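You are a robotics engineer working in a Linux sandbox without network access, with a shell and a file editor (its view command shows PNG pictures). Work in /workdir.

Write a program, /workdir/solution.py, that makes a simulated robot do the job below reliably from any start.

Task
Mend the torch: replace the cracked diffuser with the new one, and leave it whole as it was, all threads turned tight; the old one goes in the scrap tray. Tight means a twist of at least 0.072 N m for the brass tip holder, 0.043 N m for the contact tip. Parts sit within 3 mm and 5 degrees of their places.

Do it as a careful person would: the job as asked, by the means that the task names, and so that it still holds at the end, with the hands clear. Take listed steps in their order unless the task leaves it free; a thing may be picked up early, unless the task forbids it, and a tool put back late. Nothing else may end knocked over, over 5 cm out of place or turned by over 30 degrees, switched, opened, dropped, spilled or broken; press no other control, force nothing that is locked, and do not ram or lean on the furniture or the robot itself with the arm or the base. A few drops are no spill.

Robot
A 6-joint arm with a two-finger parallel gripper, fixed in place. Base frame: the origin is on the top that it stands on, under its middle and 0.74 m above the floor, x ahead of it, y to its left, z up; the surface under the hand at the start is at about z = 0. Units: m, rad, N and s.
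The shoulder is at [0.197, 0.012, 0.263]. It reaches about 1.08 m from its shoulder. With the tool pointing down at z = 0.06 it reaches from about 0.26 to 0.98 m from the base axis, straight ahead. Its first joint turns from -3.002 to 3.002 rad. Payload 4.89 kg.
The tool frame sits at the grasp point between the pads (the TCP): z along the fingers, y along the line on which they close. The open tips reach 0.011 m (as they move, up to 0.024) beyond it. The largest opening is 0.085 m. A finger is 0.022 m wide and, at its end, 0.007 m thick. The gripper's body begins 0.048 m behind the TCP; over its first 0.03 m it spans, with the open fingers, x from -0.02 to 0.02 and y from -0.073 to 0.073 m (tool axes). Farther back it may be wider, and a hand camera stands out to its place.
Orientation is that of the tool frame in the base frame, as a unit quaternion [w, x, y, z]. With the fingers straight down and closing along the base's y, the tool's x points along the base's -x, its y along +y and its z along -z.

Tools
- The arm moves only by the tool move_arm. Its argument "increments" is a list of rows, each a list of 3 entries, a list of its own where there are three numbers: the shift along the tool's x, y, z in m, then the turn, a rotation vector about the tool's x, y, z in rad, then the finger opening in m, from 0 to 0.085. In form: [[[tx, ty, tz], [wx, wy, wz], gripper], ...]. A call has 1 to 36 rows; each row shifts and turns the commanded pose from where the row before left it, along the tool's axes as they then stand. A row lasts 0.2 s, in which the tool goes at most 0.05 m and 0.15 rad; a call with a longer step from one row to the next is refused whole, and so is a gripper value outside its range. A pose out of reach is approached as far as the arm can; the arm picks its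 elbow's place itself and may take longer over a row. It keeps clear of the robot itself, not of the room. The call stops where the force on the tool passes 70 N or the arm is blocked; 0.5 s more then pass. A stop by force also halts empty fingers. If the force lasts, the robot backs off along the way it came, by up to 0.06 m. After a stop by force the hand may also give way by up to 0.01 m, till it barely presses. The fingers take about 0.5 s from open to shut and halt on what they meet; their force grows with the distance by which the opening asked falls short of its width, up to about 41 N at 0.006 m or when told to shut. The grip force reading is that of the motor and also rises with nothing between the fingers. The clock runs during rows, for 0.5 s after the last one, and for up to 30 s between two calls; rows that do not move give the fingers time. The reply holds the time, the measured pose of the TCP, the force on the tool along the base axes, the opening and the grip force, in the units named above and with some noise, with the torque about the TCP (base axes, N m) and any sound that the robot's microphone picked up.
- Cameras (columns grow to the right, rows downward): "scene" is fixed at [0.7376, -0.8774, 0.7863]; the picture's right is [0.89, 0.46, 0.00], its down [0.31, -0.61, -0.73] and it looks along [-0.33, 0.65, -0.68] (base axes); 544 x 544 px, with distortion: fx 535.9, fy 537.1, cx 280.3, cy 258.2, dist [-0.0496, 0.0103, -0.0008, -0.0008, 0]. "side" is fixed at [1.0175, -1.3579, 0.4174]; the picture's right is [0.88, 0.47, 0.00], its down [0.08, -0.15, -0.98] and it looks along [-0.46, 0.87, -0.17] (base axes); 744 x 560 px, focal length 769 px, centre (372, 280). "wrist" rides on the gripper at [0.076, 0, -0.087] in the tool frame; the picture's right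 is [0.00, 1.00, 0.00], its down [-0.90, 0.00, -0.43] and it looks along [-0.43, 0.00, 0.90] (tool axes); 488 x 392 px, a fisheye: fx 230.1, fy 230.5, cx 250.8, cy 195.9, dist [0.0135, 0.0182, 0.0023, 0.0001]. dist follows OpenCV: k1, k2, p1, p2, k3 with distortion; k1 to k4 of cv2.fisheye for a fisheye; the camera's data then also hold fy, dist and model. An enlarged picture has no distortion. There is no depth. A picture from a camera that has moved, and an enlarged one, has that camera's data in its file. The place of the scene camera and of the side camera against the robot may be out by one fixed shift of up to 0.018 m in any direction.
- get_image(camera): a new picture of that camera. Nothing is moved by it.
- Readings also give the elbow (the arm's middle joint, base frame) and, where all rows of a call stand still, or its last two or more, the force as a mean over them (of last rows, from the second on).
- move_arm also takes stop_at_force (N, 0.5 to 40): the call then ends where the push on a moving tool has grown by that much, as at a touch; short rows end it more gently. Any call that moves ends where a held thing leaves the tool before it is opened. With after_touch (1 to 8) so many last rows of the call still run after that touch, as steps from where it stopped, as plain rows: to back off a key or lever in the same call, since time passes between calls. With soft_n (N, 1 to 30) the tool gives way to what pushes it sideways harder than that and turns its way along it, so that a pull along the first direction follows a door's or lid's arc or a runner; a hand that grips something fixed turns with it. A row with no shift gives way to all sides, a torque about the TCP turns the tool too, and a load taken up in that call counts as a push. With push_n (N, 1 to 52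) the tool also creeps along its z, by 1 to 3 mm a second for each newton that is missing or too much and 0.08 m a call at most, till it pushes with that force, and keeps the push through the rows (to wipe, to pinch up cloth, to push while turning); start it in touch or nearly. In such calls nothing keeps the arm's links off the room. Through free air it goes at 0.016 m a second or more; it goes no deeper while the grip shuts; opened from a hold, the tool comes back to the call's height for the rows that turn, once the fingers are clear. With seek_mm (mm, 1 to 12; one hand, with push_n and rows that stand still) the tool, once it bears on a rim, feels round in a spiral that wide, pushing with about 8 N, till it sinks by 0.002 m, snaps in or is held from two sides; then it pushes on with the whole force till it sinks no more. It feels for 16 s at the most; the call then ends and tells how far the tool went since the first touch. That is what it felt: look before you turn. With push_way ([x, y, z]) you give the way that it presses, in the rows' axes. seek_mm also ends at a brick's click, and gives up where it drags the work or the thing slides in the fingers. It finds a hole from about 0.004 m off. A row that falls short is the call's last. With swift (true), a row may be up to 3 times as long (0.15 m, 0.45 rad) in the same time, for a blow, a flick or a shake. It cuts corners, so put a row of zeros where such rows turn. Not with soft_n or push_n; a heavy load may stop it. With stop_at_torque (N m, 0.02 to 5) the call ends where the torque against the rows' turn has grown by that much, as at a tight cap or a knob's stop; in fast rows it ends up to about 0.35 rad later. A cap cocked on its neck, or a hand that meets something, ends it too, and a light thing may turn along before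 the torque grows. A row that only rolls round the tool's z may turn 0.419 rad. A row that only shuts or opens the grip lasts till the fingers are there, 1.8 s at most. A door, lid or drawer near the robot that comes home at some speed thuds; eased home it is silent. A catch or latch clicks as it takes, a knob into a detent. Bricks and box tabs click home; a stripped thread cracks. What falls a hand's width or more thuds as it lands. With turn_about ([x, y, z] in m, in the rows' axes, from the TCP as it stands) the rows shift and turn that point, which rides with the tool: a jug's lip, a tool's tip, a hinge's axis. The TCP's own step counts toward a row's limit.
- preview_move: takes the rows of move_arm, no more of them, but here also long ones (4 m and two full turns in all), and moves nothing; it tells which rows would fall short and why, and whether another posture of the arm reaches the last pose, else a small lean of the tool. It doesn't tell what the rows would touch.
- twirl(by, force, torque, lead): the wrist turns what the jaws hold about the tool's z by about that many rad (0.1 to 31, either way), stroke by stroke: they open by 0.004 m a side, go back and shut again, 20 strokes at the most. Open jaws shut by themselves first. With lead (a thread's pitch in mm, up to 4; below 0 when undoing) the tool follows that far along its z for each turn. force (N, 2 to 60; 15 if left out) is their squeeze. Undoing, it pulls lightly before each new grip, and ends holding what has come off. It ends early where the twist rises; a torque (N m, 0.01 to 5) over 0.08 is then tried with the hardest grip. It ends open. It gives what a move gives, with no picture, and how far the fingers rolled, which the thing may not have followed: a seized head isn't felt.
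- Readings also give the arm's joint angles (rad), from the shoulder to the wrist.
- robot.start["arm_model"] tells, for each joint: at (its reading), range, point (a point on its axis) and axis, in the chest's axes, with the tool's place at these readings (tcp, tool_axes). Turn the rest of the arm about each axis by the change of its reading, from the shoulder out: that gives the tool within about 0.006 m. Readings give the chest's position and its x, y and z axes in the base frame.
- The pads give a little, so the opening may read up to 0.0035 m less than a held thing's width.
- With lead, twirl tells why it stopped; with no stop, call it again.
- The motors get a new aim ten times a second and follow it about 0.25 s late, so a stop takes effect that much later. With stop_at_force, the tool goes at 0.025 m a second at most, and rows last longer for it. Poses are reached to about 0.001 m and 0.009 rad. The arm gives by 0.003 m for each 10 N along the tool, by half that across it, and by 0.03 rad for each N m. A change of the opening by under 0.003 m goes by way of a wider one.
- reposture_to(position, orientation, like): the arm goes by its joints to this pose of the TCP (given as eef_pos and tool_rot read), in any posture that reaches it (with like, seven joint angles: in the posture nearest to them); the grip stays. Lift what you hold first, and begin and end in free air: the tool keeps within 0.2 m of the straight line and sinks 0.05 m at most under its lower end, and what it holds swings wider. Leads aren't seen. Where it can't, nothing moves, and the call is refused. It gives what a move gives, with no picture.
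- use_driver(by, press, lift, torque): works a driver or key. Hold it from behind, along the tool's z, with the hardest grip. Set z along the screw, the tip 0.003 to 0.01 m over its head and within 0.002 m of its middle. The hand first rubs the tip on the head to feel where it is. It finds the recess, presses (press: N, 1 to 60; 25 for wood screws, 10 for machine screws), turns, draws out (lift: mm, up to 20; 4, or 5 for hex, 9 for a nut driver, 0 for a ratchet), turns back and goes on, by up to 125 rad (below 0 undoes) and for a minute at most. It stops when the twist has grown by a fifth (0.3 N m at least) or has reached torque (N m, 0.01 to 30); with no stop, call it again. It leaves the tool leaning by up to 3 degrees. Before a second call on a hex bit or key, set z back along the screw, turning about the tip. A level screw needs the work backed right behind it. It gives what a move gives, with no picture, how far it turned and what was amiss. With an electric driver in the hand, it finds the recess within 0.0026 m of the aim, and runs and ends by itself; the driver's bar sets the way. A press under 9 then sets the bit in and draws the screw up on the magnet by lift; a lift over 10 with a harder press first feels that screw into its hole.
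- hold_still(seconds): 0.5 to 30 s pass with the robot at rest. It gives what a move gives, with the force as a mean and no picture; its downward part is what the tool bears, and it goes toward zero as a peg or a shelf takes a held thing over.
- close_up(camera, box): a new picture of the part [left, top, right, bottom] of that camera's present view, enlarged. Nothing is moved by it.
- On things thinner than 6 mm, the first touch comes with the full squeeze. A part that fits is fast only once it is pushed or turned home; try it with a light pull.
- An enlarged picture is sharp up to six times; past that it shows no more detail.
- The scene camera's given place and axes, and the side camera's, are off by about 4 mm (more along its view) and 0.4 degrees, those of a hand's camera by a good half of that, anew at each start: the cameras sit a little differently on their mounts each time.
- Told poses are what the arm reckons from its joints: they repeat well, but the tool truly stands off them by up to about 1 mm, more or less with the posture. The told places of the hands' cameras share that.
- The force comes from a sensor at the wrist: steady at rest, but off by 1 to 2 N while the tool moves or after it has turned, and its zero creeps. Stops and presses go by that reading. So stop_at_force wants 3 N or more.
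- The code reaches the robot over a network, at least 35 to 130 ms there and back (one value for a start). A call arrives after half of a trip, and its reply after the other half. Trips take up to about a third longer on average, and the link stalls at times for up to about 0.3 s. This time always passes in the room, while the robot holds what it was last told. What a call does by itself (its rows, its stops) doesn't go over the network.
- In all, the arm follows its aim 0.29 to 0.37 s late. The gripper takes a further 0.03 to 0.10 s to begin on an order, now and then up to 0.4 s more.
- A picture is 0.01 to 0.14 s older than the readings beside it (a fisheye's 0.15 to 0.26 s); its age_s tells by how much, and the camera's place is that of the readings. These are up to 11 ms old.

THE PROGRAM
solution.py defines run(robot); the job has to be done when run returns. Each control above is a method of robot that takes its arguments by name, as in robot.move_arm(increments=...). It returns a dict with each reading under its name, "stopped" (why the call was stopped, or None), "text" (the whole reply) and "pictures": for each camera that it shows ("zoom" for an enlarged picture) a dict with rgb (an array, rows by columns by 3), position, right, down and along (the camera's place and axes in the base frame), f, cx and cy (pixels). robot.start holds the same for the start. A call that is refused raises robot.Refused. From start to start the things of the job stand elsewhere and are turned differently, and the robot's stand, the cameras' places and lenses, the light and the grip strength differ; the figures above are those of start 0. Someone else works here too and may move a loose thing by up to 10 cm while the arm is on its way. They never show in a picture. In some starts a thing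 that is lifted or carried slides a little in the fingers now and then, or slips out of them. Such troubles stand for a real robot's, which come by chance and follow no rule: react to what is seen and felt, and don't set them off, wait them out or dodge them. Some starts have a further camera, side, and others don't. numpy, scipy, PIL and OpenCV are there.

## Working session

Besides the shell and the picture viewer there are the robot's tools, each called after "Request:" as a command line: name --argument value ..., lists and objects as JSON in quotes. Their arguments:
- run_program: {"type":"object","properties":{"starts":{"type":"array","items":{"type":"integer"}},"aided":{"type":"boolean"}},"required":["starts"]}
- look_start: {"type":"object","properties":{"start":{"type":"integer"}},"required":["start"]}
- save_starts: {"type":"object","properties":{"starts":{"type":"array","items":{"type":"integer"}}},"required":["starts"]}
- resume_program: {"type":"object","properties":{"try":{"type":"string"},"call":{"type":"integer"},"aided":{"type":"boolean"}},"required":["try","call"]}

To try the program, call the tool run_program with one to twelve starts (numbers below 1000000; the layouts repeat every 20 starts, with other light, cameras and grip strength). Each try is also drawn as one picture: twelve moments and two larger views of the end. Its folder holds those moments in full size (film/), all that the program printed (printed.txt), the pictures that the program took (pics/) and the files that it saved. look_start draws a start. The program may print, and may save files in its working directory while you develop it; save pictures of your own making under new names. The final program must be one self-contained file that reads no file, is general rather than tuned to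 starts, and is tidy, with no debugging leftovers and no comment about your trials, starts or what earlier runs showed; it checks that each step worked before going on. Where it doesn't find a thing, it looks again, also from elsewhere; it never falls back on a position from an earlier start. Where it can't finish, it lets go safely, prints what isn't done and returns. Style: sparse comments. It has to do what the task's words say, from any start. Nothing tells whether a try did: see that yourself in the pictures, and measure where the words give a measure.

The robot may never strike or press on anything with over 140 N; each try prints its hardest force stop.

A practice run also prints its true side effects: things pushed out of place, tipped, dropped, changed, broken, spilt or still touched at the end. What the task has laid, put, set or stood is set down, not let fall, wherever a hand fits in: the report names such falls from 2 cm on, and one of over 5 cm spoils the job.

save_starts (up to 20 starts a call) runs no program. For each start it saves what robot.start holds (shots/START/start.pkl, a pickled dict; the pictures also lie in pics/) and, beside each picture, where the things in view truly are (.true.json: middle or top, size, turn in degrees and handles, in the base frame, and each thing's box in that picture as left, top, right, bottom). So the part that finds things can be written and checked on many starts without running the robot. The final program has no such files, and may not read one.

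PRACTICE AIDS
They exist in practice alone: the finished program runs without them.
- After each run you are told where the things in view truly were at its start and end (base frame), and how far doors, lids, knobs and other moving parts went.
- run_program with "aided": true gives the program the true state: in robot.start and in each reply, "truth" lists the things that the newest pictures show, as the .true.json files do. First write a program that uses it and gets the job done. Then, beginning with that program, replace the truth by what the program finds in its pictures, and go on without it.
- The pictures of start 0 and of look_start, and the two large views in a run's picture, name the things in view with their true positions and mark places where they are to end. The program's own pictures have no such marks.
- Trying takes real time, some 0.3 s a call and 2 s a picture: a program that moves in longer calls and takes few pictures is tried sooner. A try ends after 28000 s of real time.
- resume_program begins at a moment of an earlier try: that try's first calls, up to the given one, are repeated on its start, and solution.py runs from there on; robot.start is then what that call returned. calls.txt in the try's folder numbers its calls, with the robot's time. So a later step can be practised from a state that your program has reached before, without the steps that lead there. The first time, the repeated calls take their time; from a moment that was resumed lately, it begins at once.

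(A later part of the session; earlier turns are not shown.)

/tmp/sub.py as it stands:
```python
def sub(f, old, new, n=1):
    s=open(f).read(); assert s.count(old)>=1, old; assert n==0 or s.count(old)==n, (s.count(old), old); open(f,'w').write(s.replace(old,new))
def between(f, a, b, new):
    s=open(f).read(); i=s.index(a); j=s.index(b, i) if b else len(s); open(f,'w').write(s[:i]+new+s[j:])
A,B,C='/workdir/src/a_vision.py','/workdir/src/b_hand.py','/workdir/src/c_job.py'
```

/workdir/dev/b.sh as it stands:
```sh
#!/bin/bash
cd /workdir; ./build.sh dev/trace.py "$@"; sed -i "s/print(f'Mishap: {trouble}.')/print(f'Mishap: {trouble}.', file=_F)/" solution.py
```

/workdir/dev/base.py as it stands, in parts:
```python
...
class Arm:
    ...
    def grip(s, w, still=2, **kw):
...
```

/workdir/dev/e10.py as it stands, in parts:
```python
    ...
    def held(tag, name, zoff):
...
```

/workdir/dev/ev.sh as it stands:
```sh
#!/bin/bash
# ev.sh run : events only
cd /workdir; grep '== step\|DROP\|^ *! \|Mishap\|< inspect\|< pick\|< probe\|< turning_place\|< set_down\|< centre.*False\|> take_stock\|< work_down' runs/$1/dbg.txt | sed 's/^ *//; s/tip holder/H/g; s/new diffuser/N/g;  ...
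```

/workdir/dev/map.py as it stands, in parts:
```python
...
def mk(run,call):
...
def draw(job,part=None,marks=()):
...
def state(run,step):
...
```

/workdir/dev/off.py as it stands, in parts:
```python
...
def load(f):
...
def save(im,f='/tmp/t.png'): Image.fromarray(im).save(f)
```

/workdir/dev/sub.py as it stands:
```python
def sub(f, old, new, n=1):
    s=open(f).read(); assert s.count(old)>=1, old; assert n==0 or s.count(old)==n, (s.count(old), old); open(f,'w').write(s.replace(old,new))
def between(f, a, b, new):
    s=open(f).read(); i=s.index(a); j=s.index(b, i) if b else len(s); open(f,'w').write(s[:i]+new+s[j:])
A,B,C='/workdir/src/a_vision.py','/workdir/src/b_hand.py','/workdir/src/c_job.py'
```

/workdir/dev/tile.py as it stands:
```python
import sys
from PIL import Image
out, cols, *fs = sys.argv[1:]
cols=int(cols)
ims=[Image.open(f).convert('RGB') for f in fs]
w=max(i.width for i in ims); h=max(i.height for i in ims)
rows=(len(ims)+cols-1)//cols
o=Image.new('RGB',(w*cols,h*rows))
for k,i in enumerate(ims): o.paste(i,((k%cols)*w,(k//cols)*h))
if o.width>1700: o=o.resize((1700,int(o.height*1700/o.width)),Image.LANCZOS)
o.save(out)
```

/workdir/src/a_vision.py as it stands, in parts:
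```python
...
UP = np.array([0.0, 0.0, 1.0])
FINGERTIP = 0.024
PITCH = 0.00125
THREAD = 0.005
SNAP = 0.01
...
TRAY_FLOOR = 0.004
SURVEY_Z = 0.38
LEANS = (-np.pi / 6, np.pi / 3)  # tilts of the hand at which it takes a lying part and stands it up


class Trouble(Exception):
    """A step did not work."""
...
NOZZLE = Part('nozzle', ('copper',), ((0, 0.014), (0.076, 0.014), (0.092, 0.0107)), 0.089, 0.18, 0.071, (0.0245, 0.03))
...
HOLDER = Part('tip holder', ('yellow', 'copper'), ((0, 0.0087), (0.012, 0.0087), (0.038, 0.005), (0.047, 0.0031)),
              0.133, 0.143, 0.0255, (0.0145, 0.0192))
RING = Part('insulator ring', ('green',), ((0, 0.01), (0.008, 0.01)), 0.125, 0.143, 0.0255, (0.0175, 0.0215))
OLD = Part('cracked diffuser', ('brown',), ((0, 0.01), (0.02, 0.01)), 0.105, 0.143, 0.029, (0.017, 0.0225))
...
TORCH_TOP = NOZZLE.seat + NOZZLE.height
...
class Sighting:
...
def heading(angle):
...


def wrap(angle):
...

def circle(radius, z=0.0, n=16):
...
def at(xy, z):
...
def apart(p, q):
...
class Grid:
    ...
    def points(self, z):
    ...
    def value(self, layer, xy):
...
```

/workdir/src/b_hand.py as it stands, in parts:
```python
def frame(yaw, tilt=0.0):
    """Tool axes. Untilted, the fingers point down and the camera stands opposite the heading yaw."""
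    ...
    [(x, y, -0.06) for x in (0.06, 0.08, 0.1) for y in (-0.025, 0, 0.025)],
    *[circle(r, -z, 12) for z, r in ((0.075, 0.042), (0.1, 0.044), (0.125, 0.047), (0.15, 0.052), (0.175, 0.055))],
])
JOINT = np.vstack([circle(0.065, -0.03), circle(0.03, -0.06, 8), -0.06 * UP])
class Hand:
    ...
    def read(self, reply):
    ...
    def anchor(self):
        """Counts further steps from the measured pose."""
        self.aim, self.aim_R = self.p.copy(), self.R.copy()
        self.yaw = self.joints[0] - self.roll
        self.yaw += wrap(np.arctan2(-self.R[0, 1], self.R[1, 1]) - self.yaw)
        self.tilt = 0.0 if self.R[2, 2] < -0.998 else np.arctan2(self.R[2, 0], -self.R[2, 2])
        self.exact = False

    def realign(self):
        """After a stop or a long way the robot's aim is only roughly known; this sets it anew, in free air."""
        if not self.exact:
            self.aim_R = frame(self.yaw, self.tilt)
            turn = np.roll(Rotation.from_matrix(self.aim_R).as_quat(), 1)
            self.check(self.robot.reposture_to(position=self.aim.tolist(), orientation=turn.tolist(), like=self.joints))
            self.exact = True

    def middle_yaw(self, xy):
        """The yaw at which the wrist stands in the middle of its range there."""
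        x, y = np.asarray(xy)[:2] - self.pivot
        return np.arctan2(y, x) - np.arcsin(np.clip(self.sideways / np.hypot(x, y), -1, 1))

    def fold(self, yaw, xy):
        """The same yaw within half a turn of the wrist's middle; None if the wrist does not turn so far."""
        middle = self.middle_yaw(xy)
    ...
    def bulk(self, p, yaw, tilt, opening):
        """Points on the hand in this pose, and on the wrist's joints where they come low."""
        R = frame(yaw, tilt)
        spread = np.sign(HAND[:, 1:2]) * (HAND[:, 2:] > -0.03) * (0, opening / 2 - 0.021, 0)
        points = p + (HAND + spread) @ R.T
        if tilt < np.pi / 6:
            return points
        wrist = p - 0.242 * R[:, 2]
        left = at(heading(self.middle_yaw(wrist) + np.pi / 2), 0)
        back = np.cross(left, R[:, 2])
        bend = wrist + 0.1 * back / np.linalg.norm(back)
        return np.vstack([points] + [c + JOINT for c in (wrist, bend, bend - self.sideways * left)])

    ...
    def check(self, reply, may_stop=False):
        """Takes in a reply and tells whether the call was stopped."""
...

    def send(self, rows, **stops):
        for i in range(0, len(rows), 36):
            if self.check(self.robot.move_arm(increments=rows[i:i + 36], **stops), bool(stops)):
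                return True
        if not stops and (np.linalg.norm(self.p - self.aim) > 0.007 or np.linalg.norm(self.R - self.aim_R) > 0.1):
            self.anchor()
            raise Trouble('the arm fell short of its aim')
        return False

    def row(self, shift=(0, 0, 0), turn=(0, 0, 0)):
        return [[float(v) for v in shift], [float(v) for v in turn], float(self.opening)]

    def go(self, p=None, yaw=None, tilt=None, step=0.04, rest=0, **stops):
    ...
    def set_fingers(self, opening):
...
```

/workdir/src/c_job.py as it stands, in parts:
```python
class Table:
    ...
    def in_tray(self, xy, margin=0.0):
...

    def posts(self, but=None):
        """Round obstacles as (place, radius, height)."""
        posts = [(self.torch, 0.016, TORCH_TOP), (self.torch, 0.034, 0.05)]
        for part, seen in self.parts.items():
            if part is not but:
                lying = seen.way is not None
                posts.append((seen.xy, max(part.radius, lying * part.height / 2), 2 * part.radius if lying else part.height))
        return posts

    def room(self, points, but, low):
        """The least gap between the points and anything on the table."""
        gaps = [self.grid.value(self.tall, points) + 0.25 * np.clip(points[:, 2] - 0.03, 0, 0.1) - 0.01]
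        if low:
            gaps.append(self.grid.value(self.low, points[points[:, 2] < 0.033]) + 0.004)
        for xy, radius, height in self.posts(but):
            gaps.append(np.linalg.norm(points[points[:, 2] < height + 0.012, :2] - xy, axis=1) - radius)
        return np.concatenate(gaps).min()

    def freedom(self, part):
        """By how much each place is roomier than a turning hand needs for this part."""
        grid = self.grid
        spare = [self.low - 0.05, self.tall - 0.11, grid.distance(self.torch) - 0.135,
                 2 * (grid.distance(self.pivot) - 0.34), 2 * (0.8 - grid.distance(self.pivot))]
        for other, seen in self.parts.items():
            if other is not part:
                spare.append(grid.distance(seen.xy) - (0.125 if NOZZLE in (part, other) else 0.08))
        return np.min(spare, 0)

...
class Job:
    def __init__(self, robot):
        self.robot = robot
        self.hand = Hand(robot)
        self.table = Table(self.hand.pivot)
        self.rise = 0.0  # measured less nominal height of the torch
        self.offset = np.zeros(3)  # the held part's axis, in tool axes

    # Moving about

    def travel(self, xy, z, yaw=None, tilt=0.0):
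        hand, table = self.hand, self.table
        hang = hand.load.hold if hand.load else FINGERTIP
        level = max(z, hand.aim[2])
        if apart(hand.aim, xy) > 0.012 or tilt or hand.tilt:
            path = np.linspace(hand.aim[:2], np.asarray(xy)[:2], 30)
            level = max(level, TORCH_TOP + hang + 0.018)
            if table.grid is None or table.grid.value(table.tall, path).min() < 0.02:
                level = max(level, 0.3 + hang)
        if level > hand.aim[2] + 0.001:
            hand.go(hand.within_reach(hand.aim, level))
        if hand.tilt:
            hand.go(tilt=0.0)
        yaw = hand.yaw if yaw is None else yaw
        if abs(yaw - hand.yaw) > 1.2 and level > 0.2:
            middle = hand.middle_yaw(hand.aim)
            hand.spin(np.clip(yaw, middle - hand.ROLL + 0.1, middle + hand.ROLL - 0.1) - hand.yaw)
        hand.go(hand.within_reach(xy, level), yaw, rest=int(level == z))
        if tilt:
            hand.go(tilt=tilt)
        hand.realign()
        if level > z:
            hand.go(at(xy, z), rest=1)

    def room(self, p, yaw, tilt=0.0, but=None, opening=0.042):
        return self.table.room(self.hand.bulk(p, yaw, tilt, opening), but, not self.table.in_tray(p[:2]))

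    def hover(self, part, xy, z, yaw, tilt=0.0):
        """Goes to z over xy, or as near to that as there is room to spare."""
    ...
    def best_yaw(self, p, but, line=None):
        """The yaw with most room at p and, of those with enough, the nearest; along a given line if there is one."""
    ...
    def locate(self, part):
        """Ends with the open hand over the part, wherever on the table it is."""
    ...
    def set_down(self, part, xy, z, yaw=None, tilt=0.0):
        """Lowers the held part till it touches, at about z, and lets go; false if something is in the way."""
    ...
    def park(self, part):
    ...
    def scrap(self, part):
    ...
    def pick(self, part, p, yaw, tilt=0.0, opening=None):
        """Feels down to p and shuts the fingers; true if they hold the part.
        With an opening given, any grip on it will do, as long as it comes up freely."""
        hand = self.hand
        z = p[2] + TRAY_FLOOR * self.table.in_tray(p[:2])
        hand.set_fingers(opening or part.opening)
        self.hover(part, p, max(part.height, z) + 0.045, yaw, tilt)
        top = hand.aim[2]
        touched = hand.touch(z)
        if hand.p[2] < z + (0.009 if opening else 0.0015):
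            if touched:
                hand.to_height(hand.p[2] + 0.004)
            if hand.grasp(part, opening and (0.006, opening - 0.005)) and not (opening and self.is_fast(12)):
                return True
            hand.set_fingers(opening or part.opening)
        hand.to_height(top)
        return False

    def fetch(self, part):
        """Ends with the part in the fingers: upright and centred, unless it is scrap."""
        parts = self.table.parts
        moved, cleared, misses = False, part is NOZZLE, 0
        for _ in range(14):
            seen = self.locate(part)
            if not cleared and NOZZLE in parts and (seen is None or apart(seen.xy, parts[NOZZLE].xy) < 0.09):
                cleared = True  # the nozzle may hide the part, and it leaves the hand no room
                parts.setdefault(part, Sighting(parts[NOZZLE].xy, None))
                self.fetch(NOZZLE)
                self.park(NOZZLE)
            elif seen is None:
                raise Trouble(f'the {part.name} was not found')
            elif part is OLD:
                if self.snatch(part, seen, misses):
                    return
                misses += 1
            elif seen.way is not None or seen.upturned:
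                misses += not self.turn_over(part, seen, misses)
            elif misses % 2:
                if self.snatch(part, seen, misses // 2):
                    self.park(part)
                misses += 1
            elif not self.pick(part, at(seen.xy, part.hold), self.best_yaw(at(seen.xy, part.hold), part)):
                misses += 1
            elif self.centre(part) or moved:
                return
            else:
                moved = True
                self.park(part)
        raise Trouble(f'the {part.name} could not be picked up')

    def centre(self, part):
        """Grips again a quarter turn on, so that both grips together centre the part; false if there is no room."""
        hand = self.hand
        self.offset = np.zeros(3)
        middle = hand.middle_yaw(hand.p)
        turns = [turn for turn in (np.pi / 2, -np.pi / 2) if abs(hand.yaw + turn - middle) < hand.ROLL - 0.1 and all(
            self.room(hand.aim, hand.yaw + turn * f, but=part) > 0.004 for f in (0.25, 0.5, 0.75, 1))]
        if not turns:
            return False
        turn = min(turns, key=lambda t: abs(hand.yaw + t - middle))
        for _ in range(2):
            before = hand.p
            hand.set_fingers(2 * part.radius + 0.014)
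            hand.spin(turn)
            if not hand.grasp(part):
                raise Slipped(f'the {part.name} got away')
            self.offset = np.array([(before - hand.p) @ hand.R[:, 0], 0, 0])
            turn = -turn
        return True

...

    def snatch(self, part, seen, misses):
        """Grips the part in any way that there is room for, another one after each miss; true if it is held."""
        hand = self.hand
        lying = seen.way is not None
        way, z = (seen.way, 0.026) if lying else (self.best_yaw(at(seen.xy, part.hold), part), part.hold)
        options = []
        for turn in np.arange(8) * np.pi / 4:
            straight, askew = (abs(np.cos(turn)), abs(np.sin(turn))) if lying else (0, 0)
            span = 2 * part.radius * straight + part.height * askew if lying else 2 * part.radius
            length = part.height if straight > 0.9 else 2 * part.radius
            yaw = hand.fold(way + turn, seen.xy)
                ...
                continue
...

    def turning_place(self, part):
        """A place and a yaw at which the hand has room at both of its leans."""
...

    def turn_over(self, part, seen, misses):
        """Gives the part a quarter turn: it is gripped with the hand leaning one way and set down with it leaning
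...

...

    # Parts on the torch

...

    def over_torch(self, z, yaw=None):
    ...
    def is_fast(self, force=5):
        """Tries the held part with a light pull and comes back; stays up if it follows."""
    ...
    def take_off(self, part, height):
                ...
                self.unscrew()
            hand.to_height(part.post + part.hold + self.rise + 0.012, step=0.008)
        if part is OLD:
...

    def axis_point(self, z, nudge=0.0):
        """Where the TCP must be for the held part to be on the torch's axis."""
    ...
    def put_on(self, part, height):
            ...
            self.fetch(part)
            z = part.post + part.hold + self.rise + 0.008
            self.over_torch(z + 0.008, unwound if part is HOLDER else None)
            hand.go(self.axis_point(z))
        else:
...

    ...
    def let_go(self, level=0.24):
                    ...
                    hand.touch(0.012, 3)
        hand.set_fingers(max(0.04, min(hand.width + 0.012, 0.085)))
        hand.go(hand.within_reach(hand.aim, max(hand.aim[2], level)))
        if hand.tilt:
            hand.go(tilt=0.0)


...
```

View /tmp/t.png

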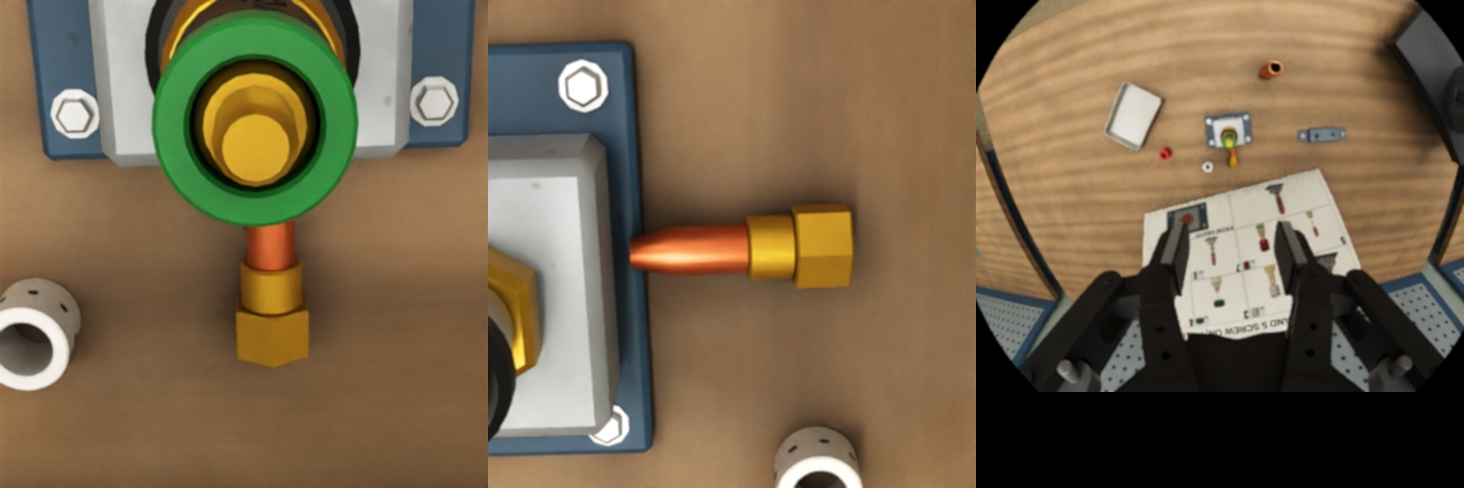

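```bash
cd /workdir && dev/ev.sh 034_start36 130 | sed -n '/DROP R/,$p' | head -16; echo ----; dev/ev.sh 034_start38 130 | sed -n '/DROP R aside/,$p' | head -16; echo ---; dev/ev.sh 034_start40 130 | sed -n '/DROP G/,$p' | head -12; cat > dev/pic.py <<'E'
import sys,re,glob
# pic.py run call -> file of the picture taken at that call
def pic(run,call):
    calls=[int(m.group(1)) for l in open(f'/workdir/runs/{run}/dbg.txt') for m in [re.match(r' *\. #(\d+) picture',l)] if m]
    fs=sorted([f for f in glob.glob(f'/workdir/runs/{run}/pics/*.png') if not f.split('/')[-1].startswith('000')],key=lambda f:int(f.split('/')[-1].split('_')[0]))
    return [f for c,f in zip(calls,fs) if c>=call]
if __name__=='__main__':
    fs=pic(sys.argv[1],int(sys.argv[2]))
    if len(sys.argv)>4: fs=[f for f in fs if sys.argv[4] in f]
    print(' '.join(fs[:int(sys.argv[3])]))
E
python3 dev/tile.py /tmp/t.png 3 $(python3 dev/pic.py 034_start36 180 2 zoom) $(python3 dev/pic.py 034_start38 390 2 zoom) $(python3 dev/pic.py 034_start40 625 2 wrist);  python3 -c "
from PIL import Image
im=Image.open('/tmp/t.png'); im.resize((im.width*3//4,im.height*3//4)).save('/tmp/t.png')"
```

```text
DROP R aside call 180
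! take_off Slipped('x')
Mishap: x.
< probe(R) = None
> take_stock([,])
< inspect(R S(0.4776 -0.3755 2.23 1.79)) = S(0.4766 -0.3770 2.14 0.34)
< turning_place(R) = [[0.5506, -0.2542],-0.9225]
< pick(R [0.4779, -0.3791, 0.026] -1.0048 0.0000 0.0320) = False
< inspect(R S(0.4766 -0.3770 2.14 0.34)) = S(0.4820 -0.3717 2.13 0.47)
< turning_place(R) = [[0.5506, -0.2542],-0.9225]
< pick(R [0.482, -0.3717, 0.026] -3.3638 0.0000 0.0318) = False
< inspect(R S(0.4820 -0.3717 2.13 0.47)) = S(0.4820 -0.3719 -0.96 0.53)
< turning_place(R) = [[0.5506, -0.2542],-0.9225]
< pick(R [0.482, -0.3719, 0.026] -3.3199 0.0000 0.0318) = False
< inspect(R S(0.4820 -0.3719 -0.96 0.53)) = S(0.4815 -0.3715 2.13 0.43)
< turning_place(R) = [[0.5506, -0.2542],-0.9225]
----
DROP R aside call 390
! put_on Slipped('x')
Mishap: x.
< probe(R) = None
> take_stock([,])
< inspect(R S(0.4255 -0.3993 None 0.81)) = S(0.4264 -0.3973 None 0.17)
< pick(R [0.4264, -0.3973, 0.0255] -1.8570) = False
< inspect(R S(0.4264 -0.3973 None 0.17)) = S(0.4257 -0.3974 None 0.17)
< pick(R [0.424, -0.4031, 0.0255] -1.8583 0.0000 0.0320) = False
< inspect(R S(0.4257 -0.3974 None 0.17)) = S(0.4259 -0.3974 None 0.17)
< pick(R [0.4259, -0.3974, 0.0255] -1.8579) = False
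< inspect(R S(0.4259 -0.3974 None 0.17)) = S(0.4259 -0.3971 None 0.17)
< pick(R [0.4242, -0.4029, 0.0255] -1.8578 0.0000 0.0320) = False
< inspect(R S(0.4259 -0.3971 None 0.17)) = S(0.4260 -0.3972 None 0.18)
< pick(R [0.426, -0.3972, 0.0255] -1.8576) = False
< inspect(R S(0.4260 -0.3972 None 0.18)) = S(0.4257 -0.3971 None 0.18)
---
DROP G aside call 625
! put_on Slipped('x')
Mishap: x.
< probe(G) = None
> take_stock([,])
< inspect(Z S(0.6813 -0.3190 None 1.43)) = S(0.6848 -0.3221 None 0.55)
< pick(Z [0.6848, -0.3221, 0.071] -0.6678) = True
< set_down(Z [0.3458, -0.2686] 0.0710) = True
< inspect(G S(0.6813 -0.3190 None 0.00)) = None
> take_stock([,])
! fetch Trouble('the G was not found')
! put_on Trouble('the G was not found')
```

View /tmp/t.png

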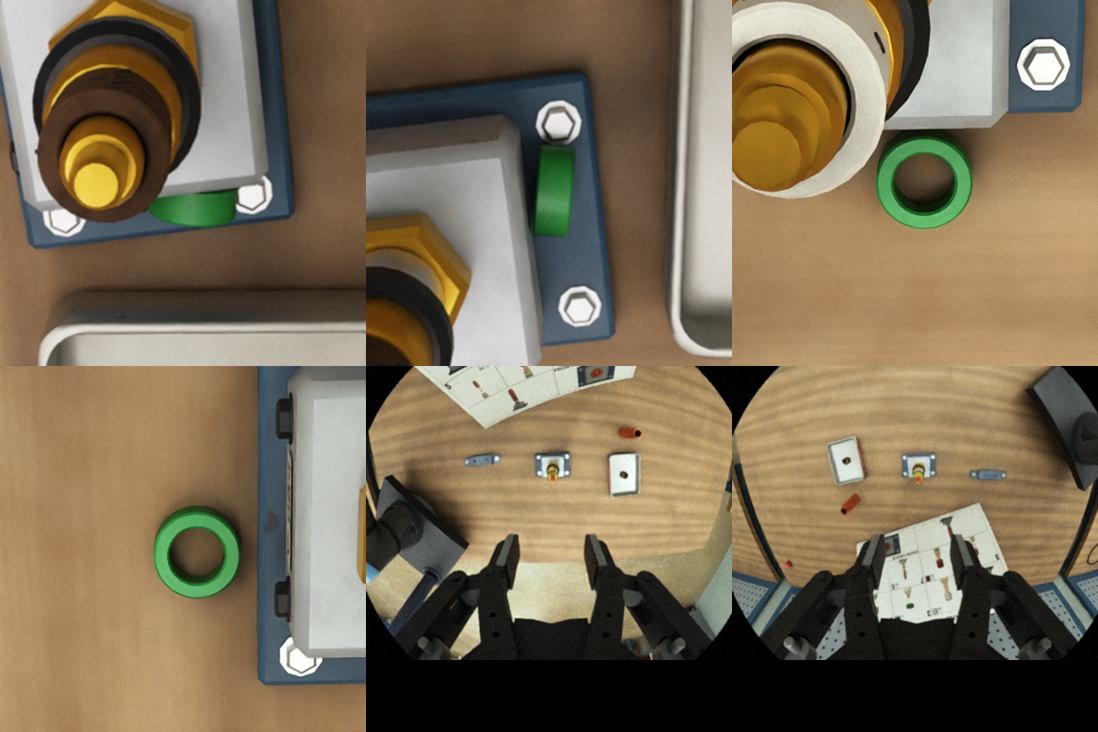

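```bash
cd /workdir && python3 - <<'E'
exec(open('/tmp/sub.py').read())
sub(B,'''    *[circle(r, -z, 12) for z, r in ((0.075, 0.042), (0.1, 0.044), (0.125, 0.047), (0.15, 0.052), (0.175, 0.055))],
''','''    *[circle(r * share, -z, n) for share, n in ((1, 24), (0.6, 12), (0.2, 3))
      for z, r in ((0.075, 0.042), (0.1, 0.044), (0.125, 0.047), (0.15, 0.052), (0.175, 0.055))],
''')
between(B,'    def realign(','    def middle_yaw(','''    def realign(self):
        """After a stop or a long way the robot's aim is only roughly known; this sets it anew, in free air."""
        if self.exact:
            return
        R = frame(self.yaw, self.tilt)
        turn = np.roll(Rotation.from_matrix(R).as_quat(), 1)
        try:
            reply = self.robot.reposture_to(position=self.aim.tolist(), orientation=turn.tolist(), like=self.joints)
        except self.robot.Refused:
            self.anchor()
            return
        self.aim_R, self.exact = R, True
        self.check(reply)

''')
sub(C,"posts = [(self.torch, 0.016, TORCH_TOP), (self.torch, 0.034, 0.05)]",
      "top = TORCH_TOP if held in (None, OLD) else held.post\n        posts = [(self.torch, 0.012, top), (self.torch, 0.016, 0.09), (self.torch, 0.034, 0.05)]")
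sub(C,"def posts(self, but=None):","def posts(self, but, held=None):")
sub(C,'''            gaps.append(self.grid.value(self.low, points[points[:, 2] < 0.033]) + 0.004)
''','''            gap = self.grid.value(self.low, points[points[:, 2] < 0.033]) + 0.004
            gaps.append(np.maximum(gap, 0.4 * gap))  # much of it is so flat that a finger may stand on it
''')
sub(C,'''    def freedom(self, part):''','''    def clear_height(self, start, end, held):
        """The height of the tallest thing that a turning hand passes on this way."""
        if self.grid is None:
            return CARD_TOP
        path = np.linspace(start[:2], end[:2], 30)
        heights = [0.033, CARD_TOP * (self.grid.value(self.tall, path).min() < 0.02)]
        for xy, radius, height in self.posts(held, held):
            gaps = np.linalg.norm(path - xy, axis=1)
            if gaps.min() < radius + 0.11 and gaps.max() > 0.012:
                heights.append(height)
        return max(heights)

    def freedom(self, part):''')
sub(A,"SURVEY_Z = 0.38\n","SURVEY_Z = 0.38\nCARD_TOP = 0.29\n")
sub(C,'''        hand, table = self.hand, self.table
        hang = hand.load.hold if hand.load else FINGERTIP
        level = max(z, hand.aim[2])
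        if apart(hand.aim, xy) > 0.012 or tilt or hand.tilt:
            path = np.linspace(hand.aim[:2], np.asarray(xy)[:2], 30)
            level = max(level, TORCH_TOP + hang + 0.018)
            if table.grid is None or table.grid.value(table.tall, path).min() < 0.02:
                level = max(level, 0.3 + hang)
        if level''','''        """Goes up as far as the way needs, across, and down to z."""
        hand = self.hand
        yaw = hand.yaw if yaw is None else yaw
        level = max(z, hand.aim[2])
        if apart(hand.aim, xy) > 0.012 or abs(yaw - hand.yaw) > 0.3 or tilt or hand.tilt:
            hang = (hand.load.hold if hand.load else FINGERTIP) + self.rise + 0.015 * bool(tilt or hand.tilt)
            level = max(level, self.table.clear_height(hand.aim, xy, hand.load) + hang + 0.012)
        if level''')
sub(C,'''        yaw = hand.yaw if yaw is None else yaw
        if abs(yaw - hand.yaw) > 1.2 and level > 0.2:''','''        if abs(yaw - hand.yaw) > 1.2:''')
sub(C,'''        return self.table.room(self.hand.bulk(p, yaw, tilt, opening), but, not self.table.in_tray(p[:2]))
''','''        hand, table = self.hand, self.table
        cramped = 3 * (apart(p - WRIST * frame(yaw, tilt)[:, 2], hand.pivot) - 0.295)
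        return min(table.room(hand.bulk(p, yaw, tilt, opening), but, not table.in_tray(p[:2])), cramped)
''')
sub(B,"p - 0.242 * R[:, 2]","p - WRIST * R[:, 2]")
sub(A,"FINGERTIP = 0.024\n","FINGERTIP = 0.024\nWRIST = 0.242\n")
sub(C,"z + (0.009 if opening else 0.0015)","z + (0.018 if opening else 0.0015)")
between(C,'    def fetch(','    def centre(','''    def fetch(self, part):
        """Ends with the part in the fingers: upright and centred, unless it is scrap."""
        parts = self.table.parts
        moved, missed, cleared = False, False, part is NOZZLE
        for _ in range(14):
            seen = self.locate(part)
            if not cleared and NOZZLE in parts and (seen is None or apart(seen.xy, parts[NOZZLE].xy) < 0.09):
                cleared = True  # the nozzle may hide the part, and it leaves the hand no room
                parts.setdefault(part, Sighting(parts[NOZZLE].xy, None))
                self.fetch(NOZZLE)
                self.park(NOZZLE)
            elif seen is None:
                raise Trouble(f'the {part.name} was not found')
            elif part is OLD:
                if self.snatch(part, seen):
                    return
            elif seen.way is not None or seen.upturned:
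                if not self.turn_over(part, seen):
                    self.move_clear(part, seen)
            else:
                p = at(seen.xy, part.hold)
                yaw = self.best_yaw(p, part)
                if missed or self.room(p, yaw, but=part) < 0:
                    missed = False
                    self.move_clear(part, seen)
                elif not self.pick(part, p, yaw):
                    missed = True
                elif self.centre(part) or moved:
                    return
                else:
                    moved = True
                    self.park(part)
        raise Trouble(f'the {part.name} could not be picked up')

''')
between(C,'    def snatch(','    def turning_place(','''    def snatch(self, part, seen):
        """Grips the part in the way that has most room, or after misses in other ways too; true if it is held."""
        lying = seen.way is not None
        grips = []
        for turn in np.arange(16) * np.pi / 8:
            straight, askew = (abs(np.cos(turn)), abs(np.sin(turn))) if lying else (1, 0)
            opening = 2 * part.radius * straight + part.height * askew + 0.012
            yaw = self.hand.fold(turn + (seen.way if lying else 0), seen.xy)
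            if opening > 0.07 or yaw is None:
                continue
            along = (-0.35 * part.height, 0.35 * part.height) if lying and straight > 0.99 else ()
            for shift, tilt in product((0, -0.007, 0.007, *along), (0.0, LEANS[0] / 2, LEANS[0])):
                p = at(seen.xy + (shift - 0.005 * bool(tilt)) * heading(yaw), 0.026 if lying else part.hold)
                p[2] += 0.002 * bool(tilt)
                cost = 0.003 * (3 * askew * straight + askew / 2 + 0.3 * bool(shift) - tilt)
                luck = self.random.normal(0, 0.001 * min(self.misses, 4))
                grips.append((min(self.room(p, yaw, tilt, part, opening), 0.012) - cost + luck, p, yaw, tilt, opening))
        self.misses += 1
        if self.pick(part, *max(grips, key=lambda grip: grip[0])[1:]):
            self.misses = 0
        return not self.misses

''')
between(C,'    def turn_over(','    # Parts on the torch','''    def turn_over(self, part, seen):
        """Gives the part a quarter turn: it is gripped with the hand leaning one way and set down with it leaning
        the other way. False if there is no room for that grip, or if it fails."""
        place, facing = self.turning_place(part)
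        lying = seen.way is not None
        length, thickness = (part.height, 2 * part.radius) if lying else (2 * part.radius, part.height)
        yaw = self.hand.fold(seen.way + np.pi if lying else facing, seen.xy)
        if yaw is None or self.misses:
            return False
        p = at(seen.xy + (length / 2 - min(0.024, length + 0.008)) * heading(yaw), 0.03)
        if self.room(p, yaw, LEANS[0], part) < 0.004:
            return False
        self.misses = 1
        if not self.pick(part, p, yaw, LEANS[0], part.opening):
            return False
        self.misses = 0
        left = Sighting(place - (0.03 - thickness / 2) * heading(facing), None if lying else facing + np.pi)
        self.lay_down(part, at(place, 0.03), facing, LEANS[1], left)
        return True

    def move_clear(self, part, seen):
        """Moves the part, as it lies or stands, to where there is room to turn it over."""
        hand = self.hand
        place, yaw = self.turning_place(part)
        if self.snatch(part, seen):
            left = Sighting(place, None)
            if seen.way is not None:
                middle = hand.middle_yaw(place)
                yaw = middle + np.clip(wrap(hand.yaw + yaw + np.pi - seen.way - middle), -2.7, 2.7)
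                left.way = seen.way + yaw - hand.yaw
            self.lay_down(part, at(place, hand.aim[2]), yaw, hand.tilt, left)

    def lay_down(self, part, p, yaw, tilt, left):
        if not self.set_down(part, p[:2], p[2], yaw, tilt):
            raise Trouble(f'the {part.name} could not be set down')
        self.table.parts[part] = left

''')
sub(C,'''        self.offset = np.zeros(3)  # the held part's axis, in tool axes
''','''        self.offset = np.zeros(3)  # the held part's axis, in tool axes
        self.misses = 0  # failed grips in a row on a fallen part
        self.random = np.random.default_rng(0)
''')
E
grep -n "turn_over\|clear_height" src/c_job.py
```

```text
52:    def clear_height(self, start, end, held):
112:            level = max(level, self.table.clear_height(hand.aim, xy, hand.load) + hang + 0.012)
352:                if not self.turn_over(part, seen):
432:    def turn_over(self, part, seen):
```

```bash
cd /workdir && python3 - <<'E'
exec(open('/tmp/sub.py').read())
sub(C,"moved, missed, cleared = False, False, part is NOZZLE","moved, cleared = False, part is NOZZLE")
sub(C,'''                if not self.turn_over(part, seen):
                    self.move_clear(part, seen)
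''','''                self.turn_over(part, seen)
''')
sub(C,'''                if missed or self.room(p, yaw, but=part) < 0:
                    missed = False
                    self.move_clear(part, seen)
                elif not self.pick(part, p, yaw):
                    missed = True
                elif self.centre(part) or moved:
                    return
                else:
                    moved = True
''','''                if self.misses % 2 or self.room(p, yaw, but=part) < 0:
                    self.move_clear(part, seen)
                elif self.pick(part, p, yaw):
                    if self.centre(part) or moved:
                        return
                    moved = True
''')
sub(C,'''        self.misses += 1
        if self.pick(part, *max(grips, key=lambda grip: grip[0])[1:]):
            self.misses = 0
        return not self.misses
''','''        return self.pick(part, *max(grips, key=lambda grip: grip[0])[1:])
''')
sub(C,'''        hand.set_fingers(opening or part.opening)
        self.hover(part, p,''','''        self.misses += 1
        hand.set_fingers(opening or part.opening)
        self.hover(part, p,''')
sub(C,'''self.is_fast(12)):
                return True''','''self.is_fast(12)):
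                self.misses = 0
                return True''')
sub(C,"# failed grips in a row on a fallen part","# failed grips in a row")
between(C,'    def turn_over(','    def move_clear(','''    def turn_over(self, part, seen):
        """Gives the part a quarter turn: it is gripped with the hand leaning one way and set down with it leaning
        the other way. Where that grip has no room or fails, the part is only moved."""
        place, facing = self.turning_place(part)
        lying = seen.way is not None
        length, thickness = (part.height, 2 * part.radius) if lying else (2 * part.radius, part.height)
        way = seen.way + np.pi if lying else facing
        yaw = self.hand.fold(way, seen.xy)
        p = at(seen.xy + (length / 2 - min(0.024, length + 0.008)) * heading(way), 0.03)
        if self.misses or yaw is None or self.room(p, yaw, LEANS[0], part) < 0.004:
            self.move_clear(part, seen)
        elif self.pick(part, p, yaw, LEANS[0], part.opening):
            left = Sighting(place - (0.03 - thickness / 2) * heading(facing), None if lying else facing + np.pi)
            self.lay_down(part, at(place, 0.03), facing, LEANS[1], left)

''')
sub(C,"hand.load) + hang + 0.012)","hand.load) + hang + CLEARANCE)")
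sub(C,"part.post + part.hold + self.rise + 0.012, step=0.008)","part.post + part.hold + self.rise + CLEARANCE, step=0.008)")
sub(C,'''            z = part.post + part.hold + self.rise + 0.008
            self.over_torch(z + 0.008, unwound if part is HOLDER else None)
            hand.go(self.axis_point(z))''','''            z = part.post + part.hold + self.rise
            self.over_torch(z + CLEARANCE, unwound if part is HOLDER else None)
            hand.go(self.axis_point(z + CLEARANCE / 2))''')
sub(A,"CARD_TOP = 0.29\n","CARD_TOP = 0.29\nCLEARANCE = 0.016\n")
E
dev/b.sh; cat > /tmp/g.py <<'E'
exec(open('/workdir/dev/map.py').read())
for run,step,part,seen in (('034_start44',4,HOLDER,Sighting(np.array([0.5213,-0.2810]),3.93)),('034_start36',5,RING,Sighting(np.array([0.482,-0.3717]),2.13)),('034_start38',8,RING,Sighting(np.array([0.426,-0.3972]),None)),('034_start45',4,HOLDER,Sighting(np.array([0.3347,-0.2063]),1.76))):
    job=mk(run,state(run,step)); t=job.table
    def pick(part,p,yaw,tilt,opening):
        out=np.arctan2(*(seen.xy-t.torch)[::-1])
        print('  ',np.round(p-at(seen.xy,0),4),'cam-out %.2f tilt %.2f op %.3f room %.4f'%(wrap(yaw+np.pi-out),tilt,opening,job.room(p,yaw,tilt,part,opening)))
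    job.pick=pick; print(run)
    for m in range(5): job.misses=m; job.snatch(part,seen)
E
python3 /tmp/g.py
```

```text
1368 solution.py
034_start44
   [0.0116 0.0117 0.026 ] cam-out 3.09 tilt 0.00 op 0.029 room -0.0060
   [0.0116 0.0117 0.026 ] cam-out 3.09 tilt 0.00 op 0.029 room -0.0060
   [0.    0.    0.026] cam-out 3.09 tilt 0.00 op 0.029 room -0.0094
   [0.0116 0.0117 0.026 ] cam-out 3.09 tilt 0.00 op 0.029 room -0.0060
   [-0.0116 -0.0117  0.026 ] cam-out 3.09 tilt 0.00 op 0.029 room -0.0108
034_start36
   [ 0.0098 -0.007   0.028 ] cam-out -0.18 tilt -0.26 op 0.034 room -0.0044
   [ 0.0098 -0.007   0.028 ] cam-out -0.18 tilt -0.26 op 0.034 room -0.0044
   [-0.0041  0.0029  0.028 ] cam-out 2.96 tilt -0.26 op 0.034 room -0.0092
   [ 0.0041 -0.0029  0.028 ] cam-out -0.18 tilt -0.26 op 0.034 room -0.0080
   [ 0.0098 -0.007   0.028 ] cam-out -0.18 tilt -0.26 op 0.034 room -0.0044
034_start38
   [-0.0085 -0.0085  0.0275] cam-out -0.27 tilt -0.26 op 0.032 room 0.0066
   [-0.0085 -0.0085  0.0275] cam-out -0.27 tilt -0.26 op 0.032 room 0.0066
   [-0.0085 -0.0085  0.0275] cam-out -0.27 tilt -0.26 op 0.032 room 0.0066
   [-0.0035 -0.0035  0.0275] cam-out -0.27 tilt -0.26 op 0.032 room -0.0008
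   [-0.0085 -0.0085  0.0275] cam-out -0.27 tilt -0.26 op 0.032 room 0.0066
034_start45
   [0.0118 0.0023 0.028 ] cam-out -1.78 tilt -0.26 op 0.059 room 0.0176
   [0.0024 0.0118 0.028 ] cam-out -0.60 tilt -0.26 op 0.046 room 0.0190
   [0.0039 0.0058 0.026 ] cam-out -1.00 tilt 0.00 op 0.058 room 0.0167
   [0.0049 0.0009 0.028 ] cam-out -1.78 tilt -0.26 op 0.059 room 0.0107
   [0.001  0.0049 0.028 ] cam-out -0.60 tilt -0.26 op 0.046 room 0.0125
```

```bash
cd /workdir && python3 - <<'E'
exec(open('/tmp/sub.py').read())
sub(C,'''            gaps.append(np.linalg.norm(points[points[:, 2] < height + 0.012, :2] - xy, axis=1) - radius)
''','''            gap = np.linalg.norm(points[points[:, 2] < height + 0.012, :2] - xy, axis=1) - radius
            gaps.append(np.minimum(gap, 4 * gap) if xy is self.torch else gap)
''')
E
python3 /tmp/g.py | head -12; cat > /tmp/m.py <<'E'
exec(open('/workdir/dev/map.py').read())
job=mk('034_start44',state('034_start44',4)); im=draw(job,None,[(0.5213,-0.281)]); save(cv2.resize(im[100:300,100:300],None,fx=2.5,fy=2.5,interpolation=0))
E
python3 /tmp/m.py
```

```text
034_start44
   [-0.     0.007  0.026] cam-out -2.40 tilt 0.00 op 0.058 room -0.0099
   [-0.     0.007  0.026] cam-out -2.40 tilt 0.00 op 0.058 room -0.0099
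   [-0.     0.007  0.026] cam-out -2.40 tilt 0.00 op 0.058 room -0.0099
   [-0.     0.007  0.026] cam-out -2.40 tilt 0.00 op 0.058 room -0.0099
   [-0.     0.007  0.026] cam-out -2.40 tilt 0.00 op 0.058 room -0.0099
034_start36
   [ 0.0098 -0.007   0.028 ] cam-out -0.18 tilt -0.26 op 0.034 room -0.0055
   [ 0.0098 -0.007   0.028 ] cam-out -0.18 tilt -0.26 op 0.034 room -0.0055
   [ 0.0098 -0.007   0.028 ] cam-out -0.18 tilt -0.26 op 0.034 room -0.0055
   [ 0.0098 -0.007   0.028 ] cam-out -0.18 tilt -0.26 op 0.034 room -0.0055
   [ 0.0098 -0.007   0.028 ] cam-out -0.18 tilt -0.26 op 0.034 room -0.0055
```

View /tmp/t.png

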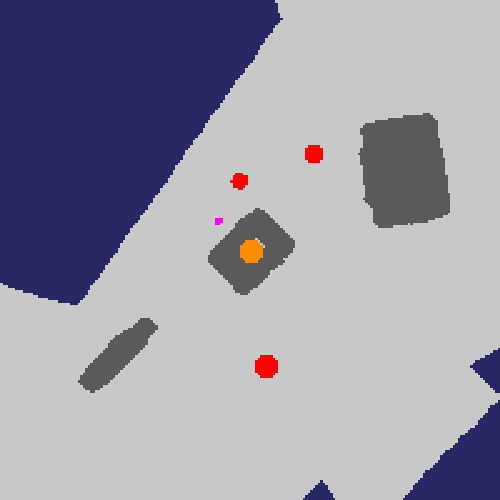

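```bash
cd /workdir && python3 - <<'E'
exec(open('/tmp/sub.py').read())
sub(C,"top = TORCH_TOP if held in (None, OLD) else held.post","top = TORCH_TOP if but in (None, OLD) else but.post")
sub(C,'''def posts(self, but, held=None):
        """Round obstacles as (place, radius, height)."""''','''def posts(self, but):
        """Round obstacles as (place, radius, height), while one part is being handled off the torch."""''')
sub(C,"self.posts(held, held)","self.posts(held)")
sub(C,"0.001 * min(self.misses, 4)","0.0015 * min(self.misses, 4)")
E
python3 /tmp/g.py | head -12; cat > dev/from.sh <<'E'
#!/bin/bash
# from.sh run step [extra files]
cd /workdir; c=$(grep "^== step $2 " runs/$1/dbg.txt | awk '{print $NF}'); echo "state at call $c"; echo "_STATE = '$(cat runs/$1/state_$c.txt)'" > /tmp/state.py; shift; shift; dev/b.sh /tmp/state.py "$@"
E
cat > dev/one.py <<'E'

_plan1 = plan
def plan(job): return _plan1(job)[:1]
E
dev/from.sh 034_start44 4 dev/one.py
```

```text
034_start44
   [-0.     0.007  0.026] cam-out -2.40 tilt 0.00 op 0.058 room -0.0099
   [-0.     0.007  0.026] cam-out -2.40 tilt 0.00 op 0.058 room -0.0099
   [0.    0.    0.026] cam-out -0.44 tilt 0.00 op 0.046 room -0.0172
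   [-0.     0.007  0.026] cam-out -2.40 tilt 0.00 op 0.058 room -0.0099
   [0.    0.    0.026] cam-out 0.35 tilt 0.00 op 0.046 room -0.0215
034_start36
   [ 0.0098 -0.007   0.028 ] cam-out -0.18 tilt -0.26 op 0.034 room -0.0055
   [ 0.0098 -0.007   0.028 ] cam-out -0.18 tilt -0.26 op 0.034 room -0.0055
   [ 0.0098 -0.007   0.028 ] cam-out -0.18 tilt -0.26 op 0.034 room -0.0055
   [ 0.0098 -0.007   0.028 ] cam-out -0.18 tilt -0.26 op 0.034 room -0.0055
   [ 0.0098 -0.007   0.028 ] cam-out -0.18 tilt -0.26 op 0.034 room -0.0055
state at call 47
1373 solution.py
```

Request:
resume_program --try "034_start44" --call 116

```text
start 44: the program ran to its end; ended at 356 s after 131 calls; force stops 0; side effects: none; picture: runs/035_start44/film.png
truly, at the start (base frame, m): diffuser middle [0.57, -0.309, 0.01], turned 171.0 degrees; contact tip middle [0.484, -0.322, 0.164], turned -45.0 degrees; copper nozzle middle [0.484, -0.322, 0.135], turned -45.0 degrees; scrap top [0.576, -0.499, 0.004], turned -172.0 degrees; leaflet middle [0.648, -0.159, 0.133], turned -35.0 degrees
truly, at the end (base frame, m): diffuser middle [0.551, -0.398, 0.01], turned 166.0 degrees; insulator ring middle [0.484, -0.322, 0.129], turned -45.0 degrees; spatter guard middle [0.602, -0.397, 0.013], turned -40.0 degrees; brass tip holder middle [0.528, -0.301, 0.008], turned -143.0 degrees; contact tip middle [0.539, -0.317, 0.006], turned -143.0 degrees; copper nozzle middle [0.347, -0.338, 0.046], turned -150.0 degrees; cracked diffuser middle [0.484, -0.322, 0.115], turned -45.0 degrees; scrap top [0.576, -0.499, 0.004], turned -172.0 degrees; leaflet middle [0.648, -0.159, 0.133], turned -35.0 degrees; scrap tray middle [0.576, -0.499, 0.014], turned -172.0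 degrees
Stopped: too many mishaps with the tip holder. Not done: take off the tip holder.
```

```bash
cd /workdir && dev/ev.sh 035_start44 130 | grep -v 'turning_place' | head -30; grep -m2 -B8 'Trouble' runs/035_start44/dbg.txt | cut -c1-170 | tail -11
```

```text
== step 4 after call 0
! take_hold Trouble('the H was not found on the torch')
! take_off Trouble('the H was not found on the torch')
Mishap: the H was not found on the torch.
< probe(H) = None
> take_stock([,])
< inspect(H S(0.5220 -0.2764 3.77 2.59)) = S(0.5215 -0.2815 3.95 0.52)
< pick(H [0.5215, -0.2815, 0.026] -2.7293 0.0000 0.0461) = False
< inspect(H S(0.5215 -0.2815 3.95 0.52)) = S(0.5209 -0.2812 3.91 0.41)
! pick Trouble('the arm fell short of its aim')
! snatch Trouble('the arm fell short of its aim')
! move_clear Trouble('the arm fell short of its aim')
! turn_over Trouble('the arm fell short of its aim')
! fetch Trouble('the arm fell short of its aim')
! take_off Trouble('the arm fell short of its aim')
Mishap: the arm fell short of its aim.
! let_go Trouble('the arm fell short of its aim')
Mishap: the arm fell short of its aim.
< probe(H) = None
< inspect(H S(0.5209 -0.2812 3.91 0.41)) = S(0.5258 -0.2827 4.53 0.66)
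! pick Trouble('the arm fell short of its aim')
! snatch Trouble('the arm fell short of its aim')
! move_clear Trouble('the arm fell short of its aim')
! turn_over Trouble('the arm fell short of its aim')
! fetch Trouble('the arm fell short of its aim')
! take_off Trouble('the arm fell short of its aim')
Mishap: the arm fell short of its aim.
! let_go Trouble('the arm fell short of its aim')
Mishap: the arm fell short of its aim.
< probe(H) = None
  > take_hold(tip holder 0.0000 -2.9023)
   . #1 t165 set_fingers/take_hold p[0.4848, -0.3205, 0.2394] q6 -1.67 w0.0400 F[0.0, 0.0, 0.2] Tz0.000 
   . #2 t167 spin/travel p[0.4853, -0.3212, 0.24] q6 2.00 w0.0400 F[3.0, 8.4, -3.8] Tz0.260 
   . #3 t168 travel/over_torch p[0.4853, -0.3212, 0.24] q6 2.00 w0.0400 F[2.8, 8.7, -3.8] Tz0.260 
   . #4 t169 realign/travel p[0.4853, -0.3212, 0.24] q6 2.00 w0.0400 F[2.7, 8.5, -3.8] Tz0.250 
   . #5 t171 travel/over_torch p[0.4851, -0.3208, 0.1589] q6 2.00 w0.0400 F[3.4, 8.4, -3.2] Tz0.270 
   . #6 t172 set_fingers/grasp p[0.4853, -0.3215, 0.1592] q6 2.00 w0.0076 F[3.9, 5.5, -2.4] Tz0.250 
   . #7 t173 set_fingers/take_hold p[0.4849, -0.3203, 0.1592] q6 2.00 w0.0391 F[3.6, 7.9, -3.7] Tz0.270 
  ! take_hold Trouble('the tip holder was not found on the torch')
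 ! take_off Trouble('the tip holder was not found on the torch')
```

```bash
cd /workdir && grep -m1 -B12 -A14 'fell short' runs/035_start44/dbg.txt | grep -v '^ *!' | cut -c1-220; grep -m1 -A7 '> pick' runs/035_start44/dbg.txt | cut -c1-200 | tail -4
```

```text
    > move_clear(tip holder S(0.5209 -0.2812 way=3.91 mis=0.41))
     > turning_place(tip holder)
     < turning_place(tip holder) = [[0.3891, -0.471],-0.1975]
     > snatch(tip holder S(0.5209 -0.2812 way=3.91 mis=0.41))
      > pick(tip holder [0.521, -0.2742, 0.026] 1.5579 0.0000 0.0575)
       . #43 t226 set_fingers/pick p[0.5211, -0.2816, 0.2314] q6 1.54 w0.0588 F[-0.2, -1.0, -0.6] Tz0.010 
       . #44 t228 spin/travel p[0.5211, -0.2816, 0.2317] q6 -2.36 w0.0588 F[-3.9, -10.7, 4.6] Tz-0.310 
       . #45 t229 travel/hover p[0.5211, -0.2743, 0.2319] q6 -2.35 w0.0588 F[-3.5, -11.5, 5.0] Tz-0.320 
       . #46 t231 travel/hover p[0.521, -0.2743, 0.1115] q6 -2.35 w0.0588 F[-3.6, -10.8, 5.2] Tz-0.310 
       . #47 t235 touch/pick p[0.5215, -0.2743, 0.0272] q6 -2.35 w0.0588 F[0.1, -0.5, 0.4] Tz-0.010 ['stopped in row 3: the force on the tool changed by as much a']
       . #48 t236 pick/snatch p[0.5213, -0.2744, 0.0313] q6 -2.35 w0.0588 F[0.1, -0.5, -0.6] Tz-0.030 
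       . #49 t238 set_fingers/grasp p[0.5202, -0.2758, 0.0402] q6 -2.35 w0.0000 F[-7.8, 0.0, 23.4] Tz0.030 
Mishap: the arm fell short of its aim.
 > let_go()
  . #50 t240 set_fingers/let_go p[0.5199, -0.2758, 0.0406] q6 -2.35 w0.0400 F[-0.4, 0.1, -0.6] Tz-0.020 
  . #51 t241 let_go/persist p[0.5211, -0.2735, 0.231] q6 -2.35 w0.0400 F[0.2, -0.4, -0.5] Tz-0.020 
Mishap: the arm fell short of its aim.
 > let_go()
  . #52 t242 set_fingers/let_go p[0.5211, -0.2735, 0.231] q6 -2.35 w0.0520 F[0.2, -0.4, -0.5] Tz-0.020 
  . #53 t243 let_go/persist p[0.5208, -0.2735, 0.2394] q6 -2.35 w0.0520 F[0.3, -0.1, -0.6] Tz-0.020 
       . #36 t210 travel/hover p[0.5211, -0.2812, 0.2319] q6 1.93 w0.0468 F[-0.2, 0.3, 0.0] Tz-0.010 
       . #37 t219 touch/pick p[0.5219, -0.2816, 0.0498] q6 1.93 w0.0468 F[0.1, -0.4, 0.6] Tz0.020 ['stopped in row 6: the force on the tool changed by as much a']
       . #38 t220 pick/snatch p[0.5211, -0.281, 0.2319] q6 1.94 w0.0468 F[0.4, -0.1, -0.6] Tz-0.010 
      < pick(tip holder [0.5215, -0.2815, 0.026] -2.7293 0.0000 0.0461) = False
```

```bash
cd /workdir && python3 - <<'E'
exec(open('/tmp/sub.py').read())
between(B,'    def send(','    def row(','''    def send(self, rows, **stops):
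        for i in range(0, len(rows), 36):
            if self.check(self.robot.move_arm(increments=rows[i:i + 36], **stops), bool(stops)):
                return True
        return False

''')
sub(B,'''            self.exact = False
        return stopped

    def to_height''','''            self.exact = False
        elif not stops and (np.linalg.norm(self.p - p) > 0.007 or np.linalg.norm(self.R - self.aim_R) > 0.1):
            self.anchor()
            raise Trouble('the arm fell short of its aim')
        return stopped

    def to_height''')
sub(C,"hand.to_height(hand.p[2] + 0.004)\n            if hand.grasp","hand.to_height(hand.p[2] + 0.0025)\n            if hand.grasp")
sub(C,'''0.085)))
        hand.go(hand.within_reach''','''0.085)))
        hand.anchor()
        hand.go(hand.within_reach''')
E
dev/from.sh 034_start44 4 dev/one.py
```

```text
state at call 47
1374 solution.py
```

Request:
resume_program --try "034_start44" --call 116

```text
start 44: the program ran to its end; ended at 298 s after 95 calls; force stops 0; side effects: none; picture: runs/036_start44/film.png
truly, at the start (base frame, m): diffuser middle [0.57, -0.309, 0.01], turned 171.0 degrees; contact tip middle [0.484, -0.322, 0.164], turned -45.0 degrees; copper nozzle middle [0.484, -0.322, 0.135], turned -45.0 degrees; scrap top [0.576, -0.499, 0.004], turned -172.0 degrees; leaflet middle [0.648, -0.159, 0.133], turned -35.0 degrees
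truly, at the end (base frame, m): diffuser middle [0.57, -0.309, 0.01], turned 171.0 degrees; insulator ring middle [0.484, -0.322, 0.129], turned -45.0 degrees; spatter guard middle [0.602, -0.397, 0.013], turned -40.0 degrees; brass tip holder middle [0.452, -0.456, 0.011], turned 36.0 degrees; contact tip middle [0.452, -0.456, 0.031], turned 36.0 degrees; copper nozzle middle [0.347, -0.338, 0.046], turned -150.0 degrees; cracked diffuser middle [0.484, -0.322, 0.115], turned -45.0 degrees; scrap top [0.576, -0.499, 0.004], turned -172.0 degrees; scrap tray middle [0.576, -0.499, 0.014], turned -172.0 degrees; leaflet middle [0.648, -0.159, 0.133], turned -35.0 degrees
The torch is mended.
```

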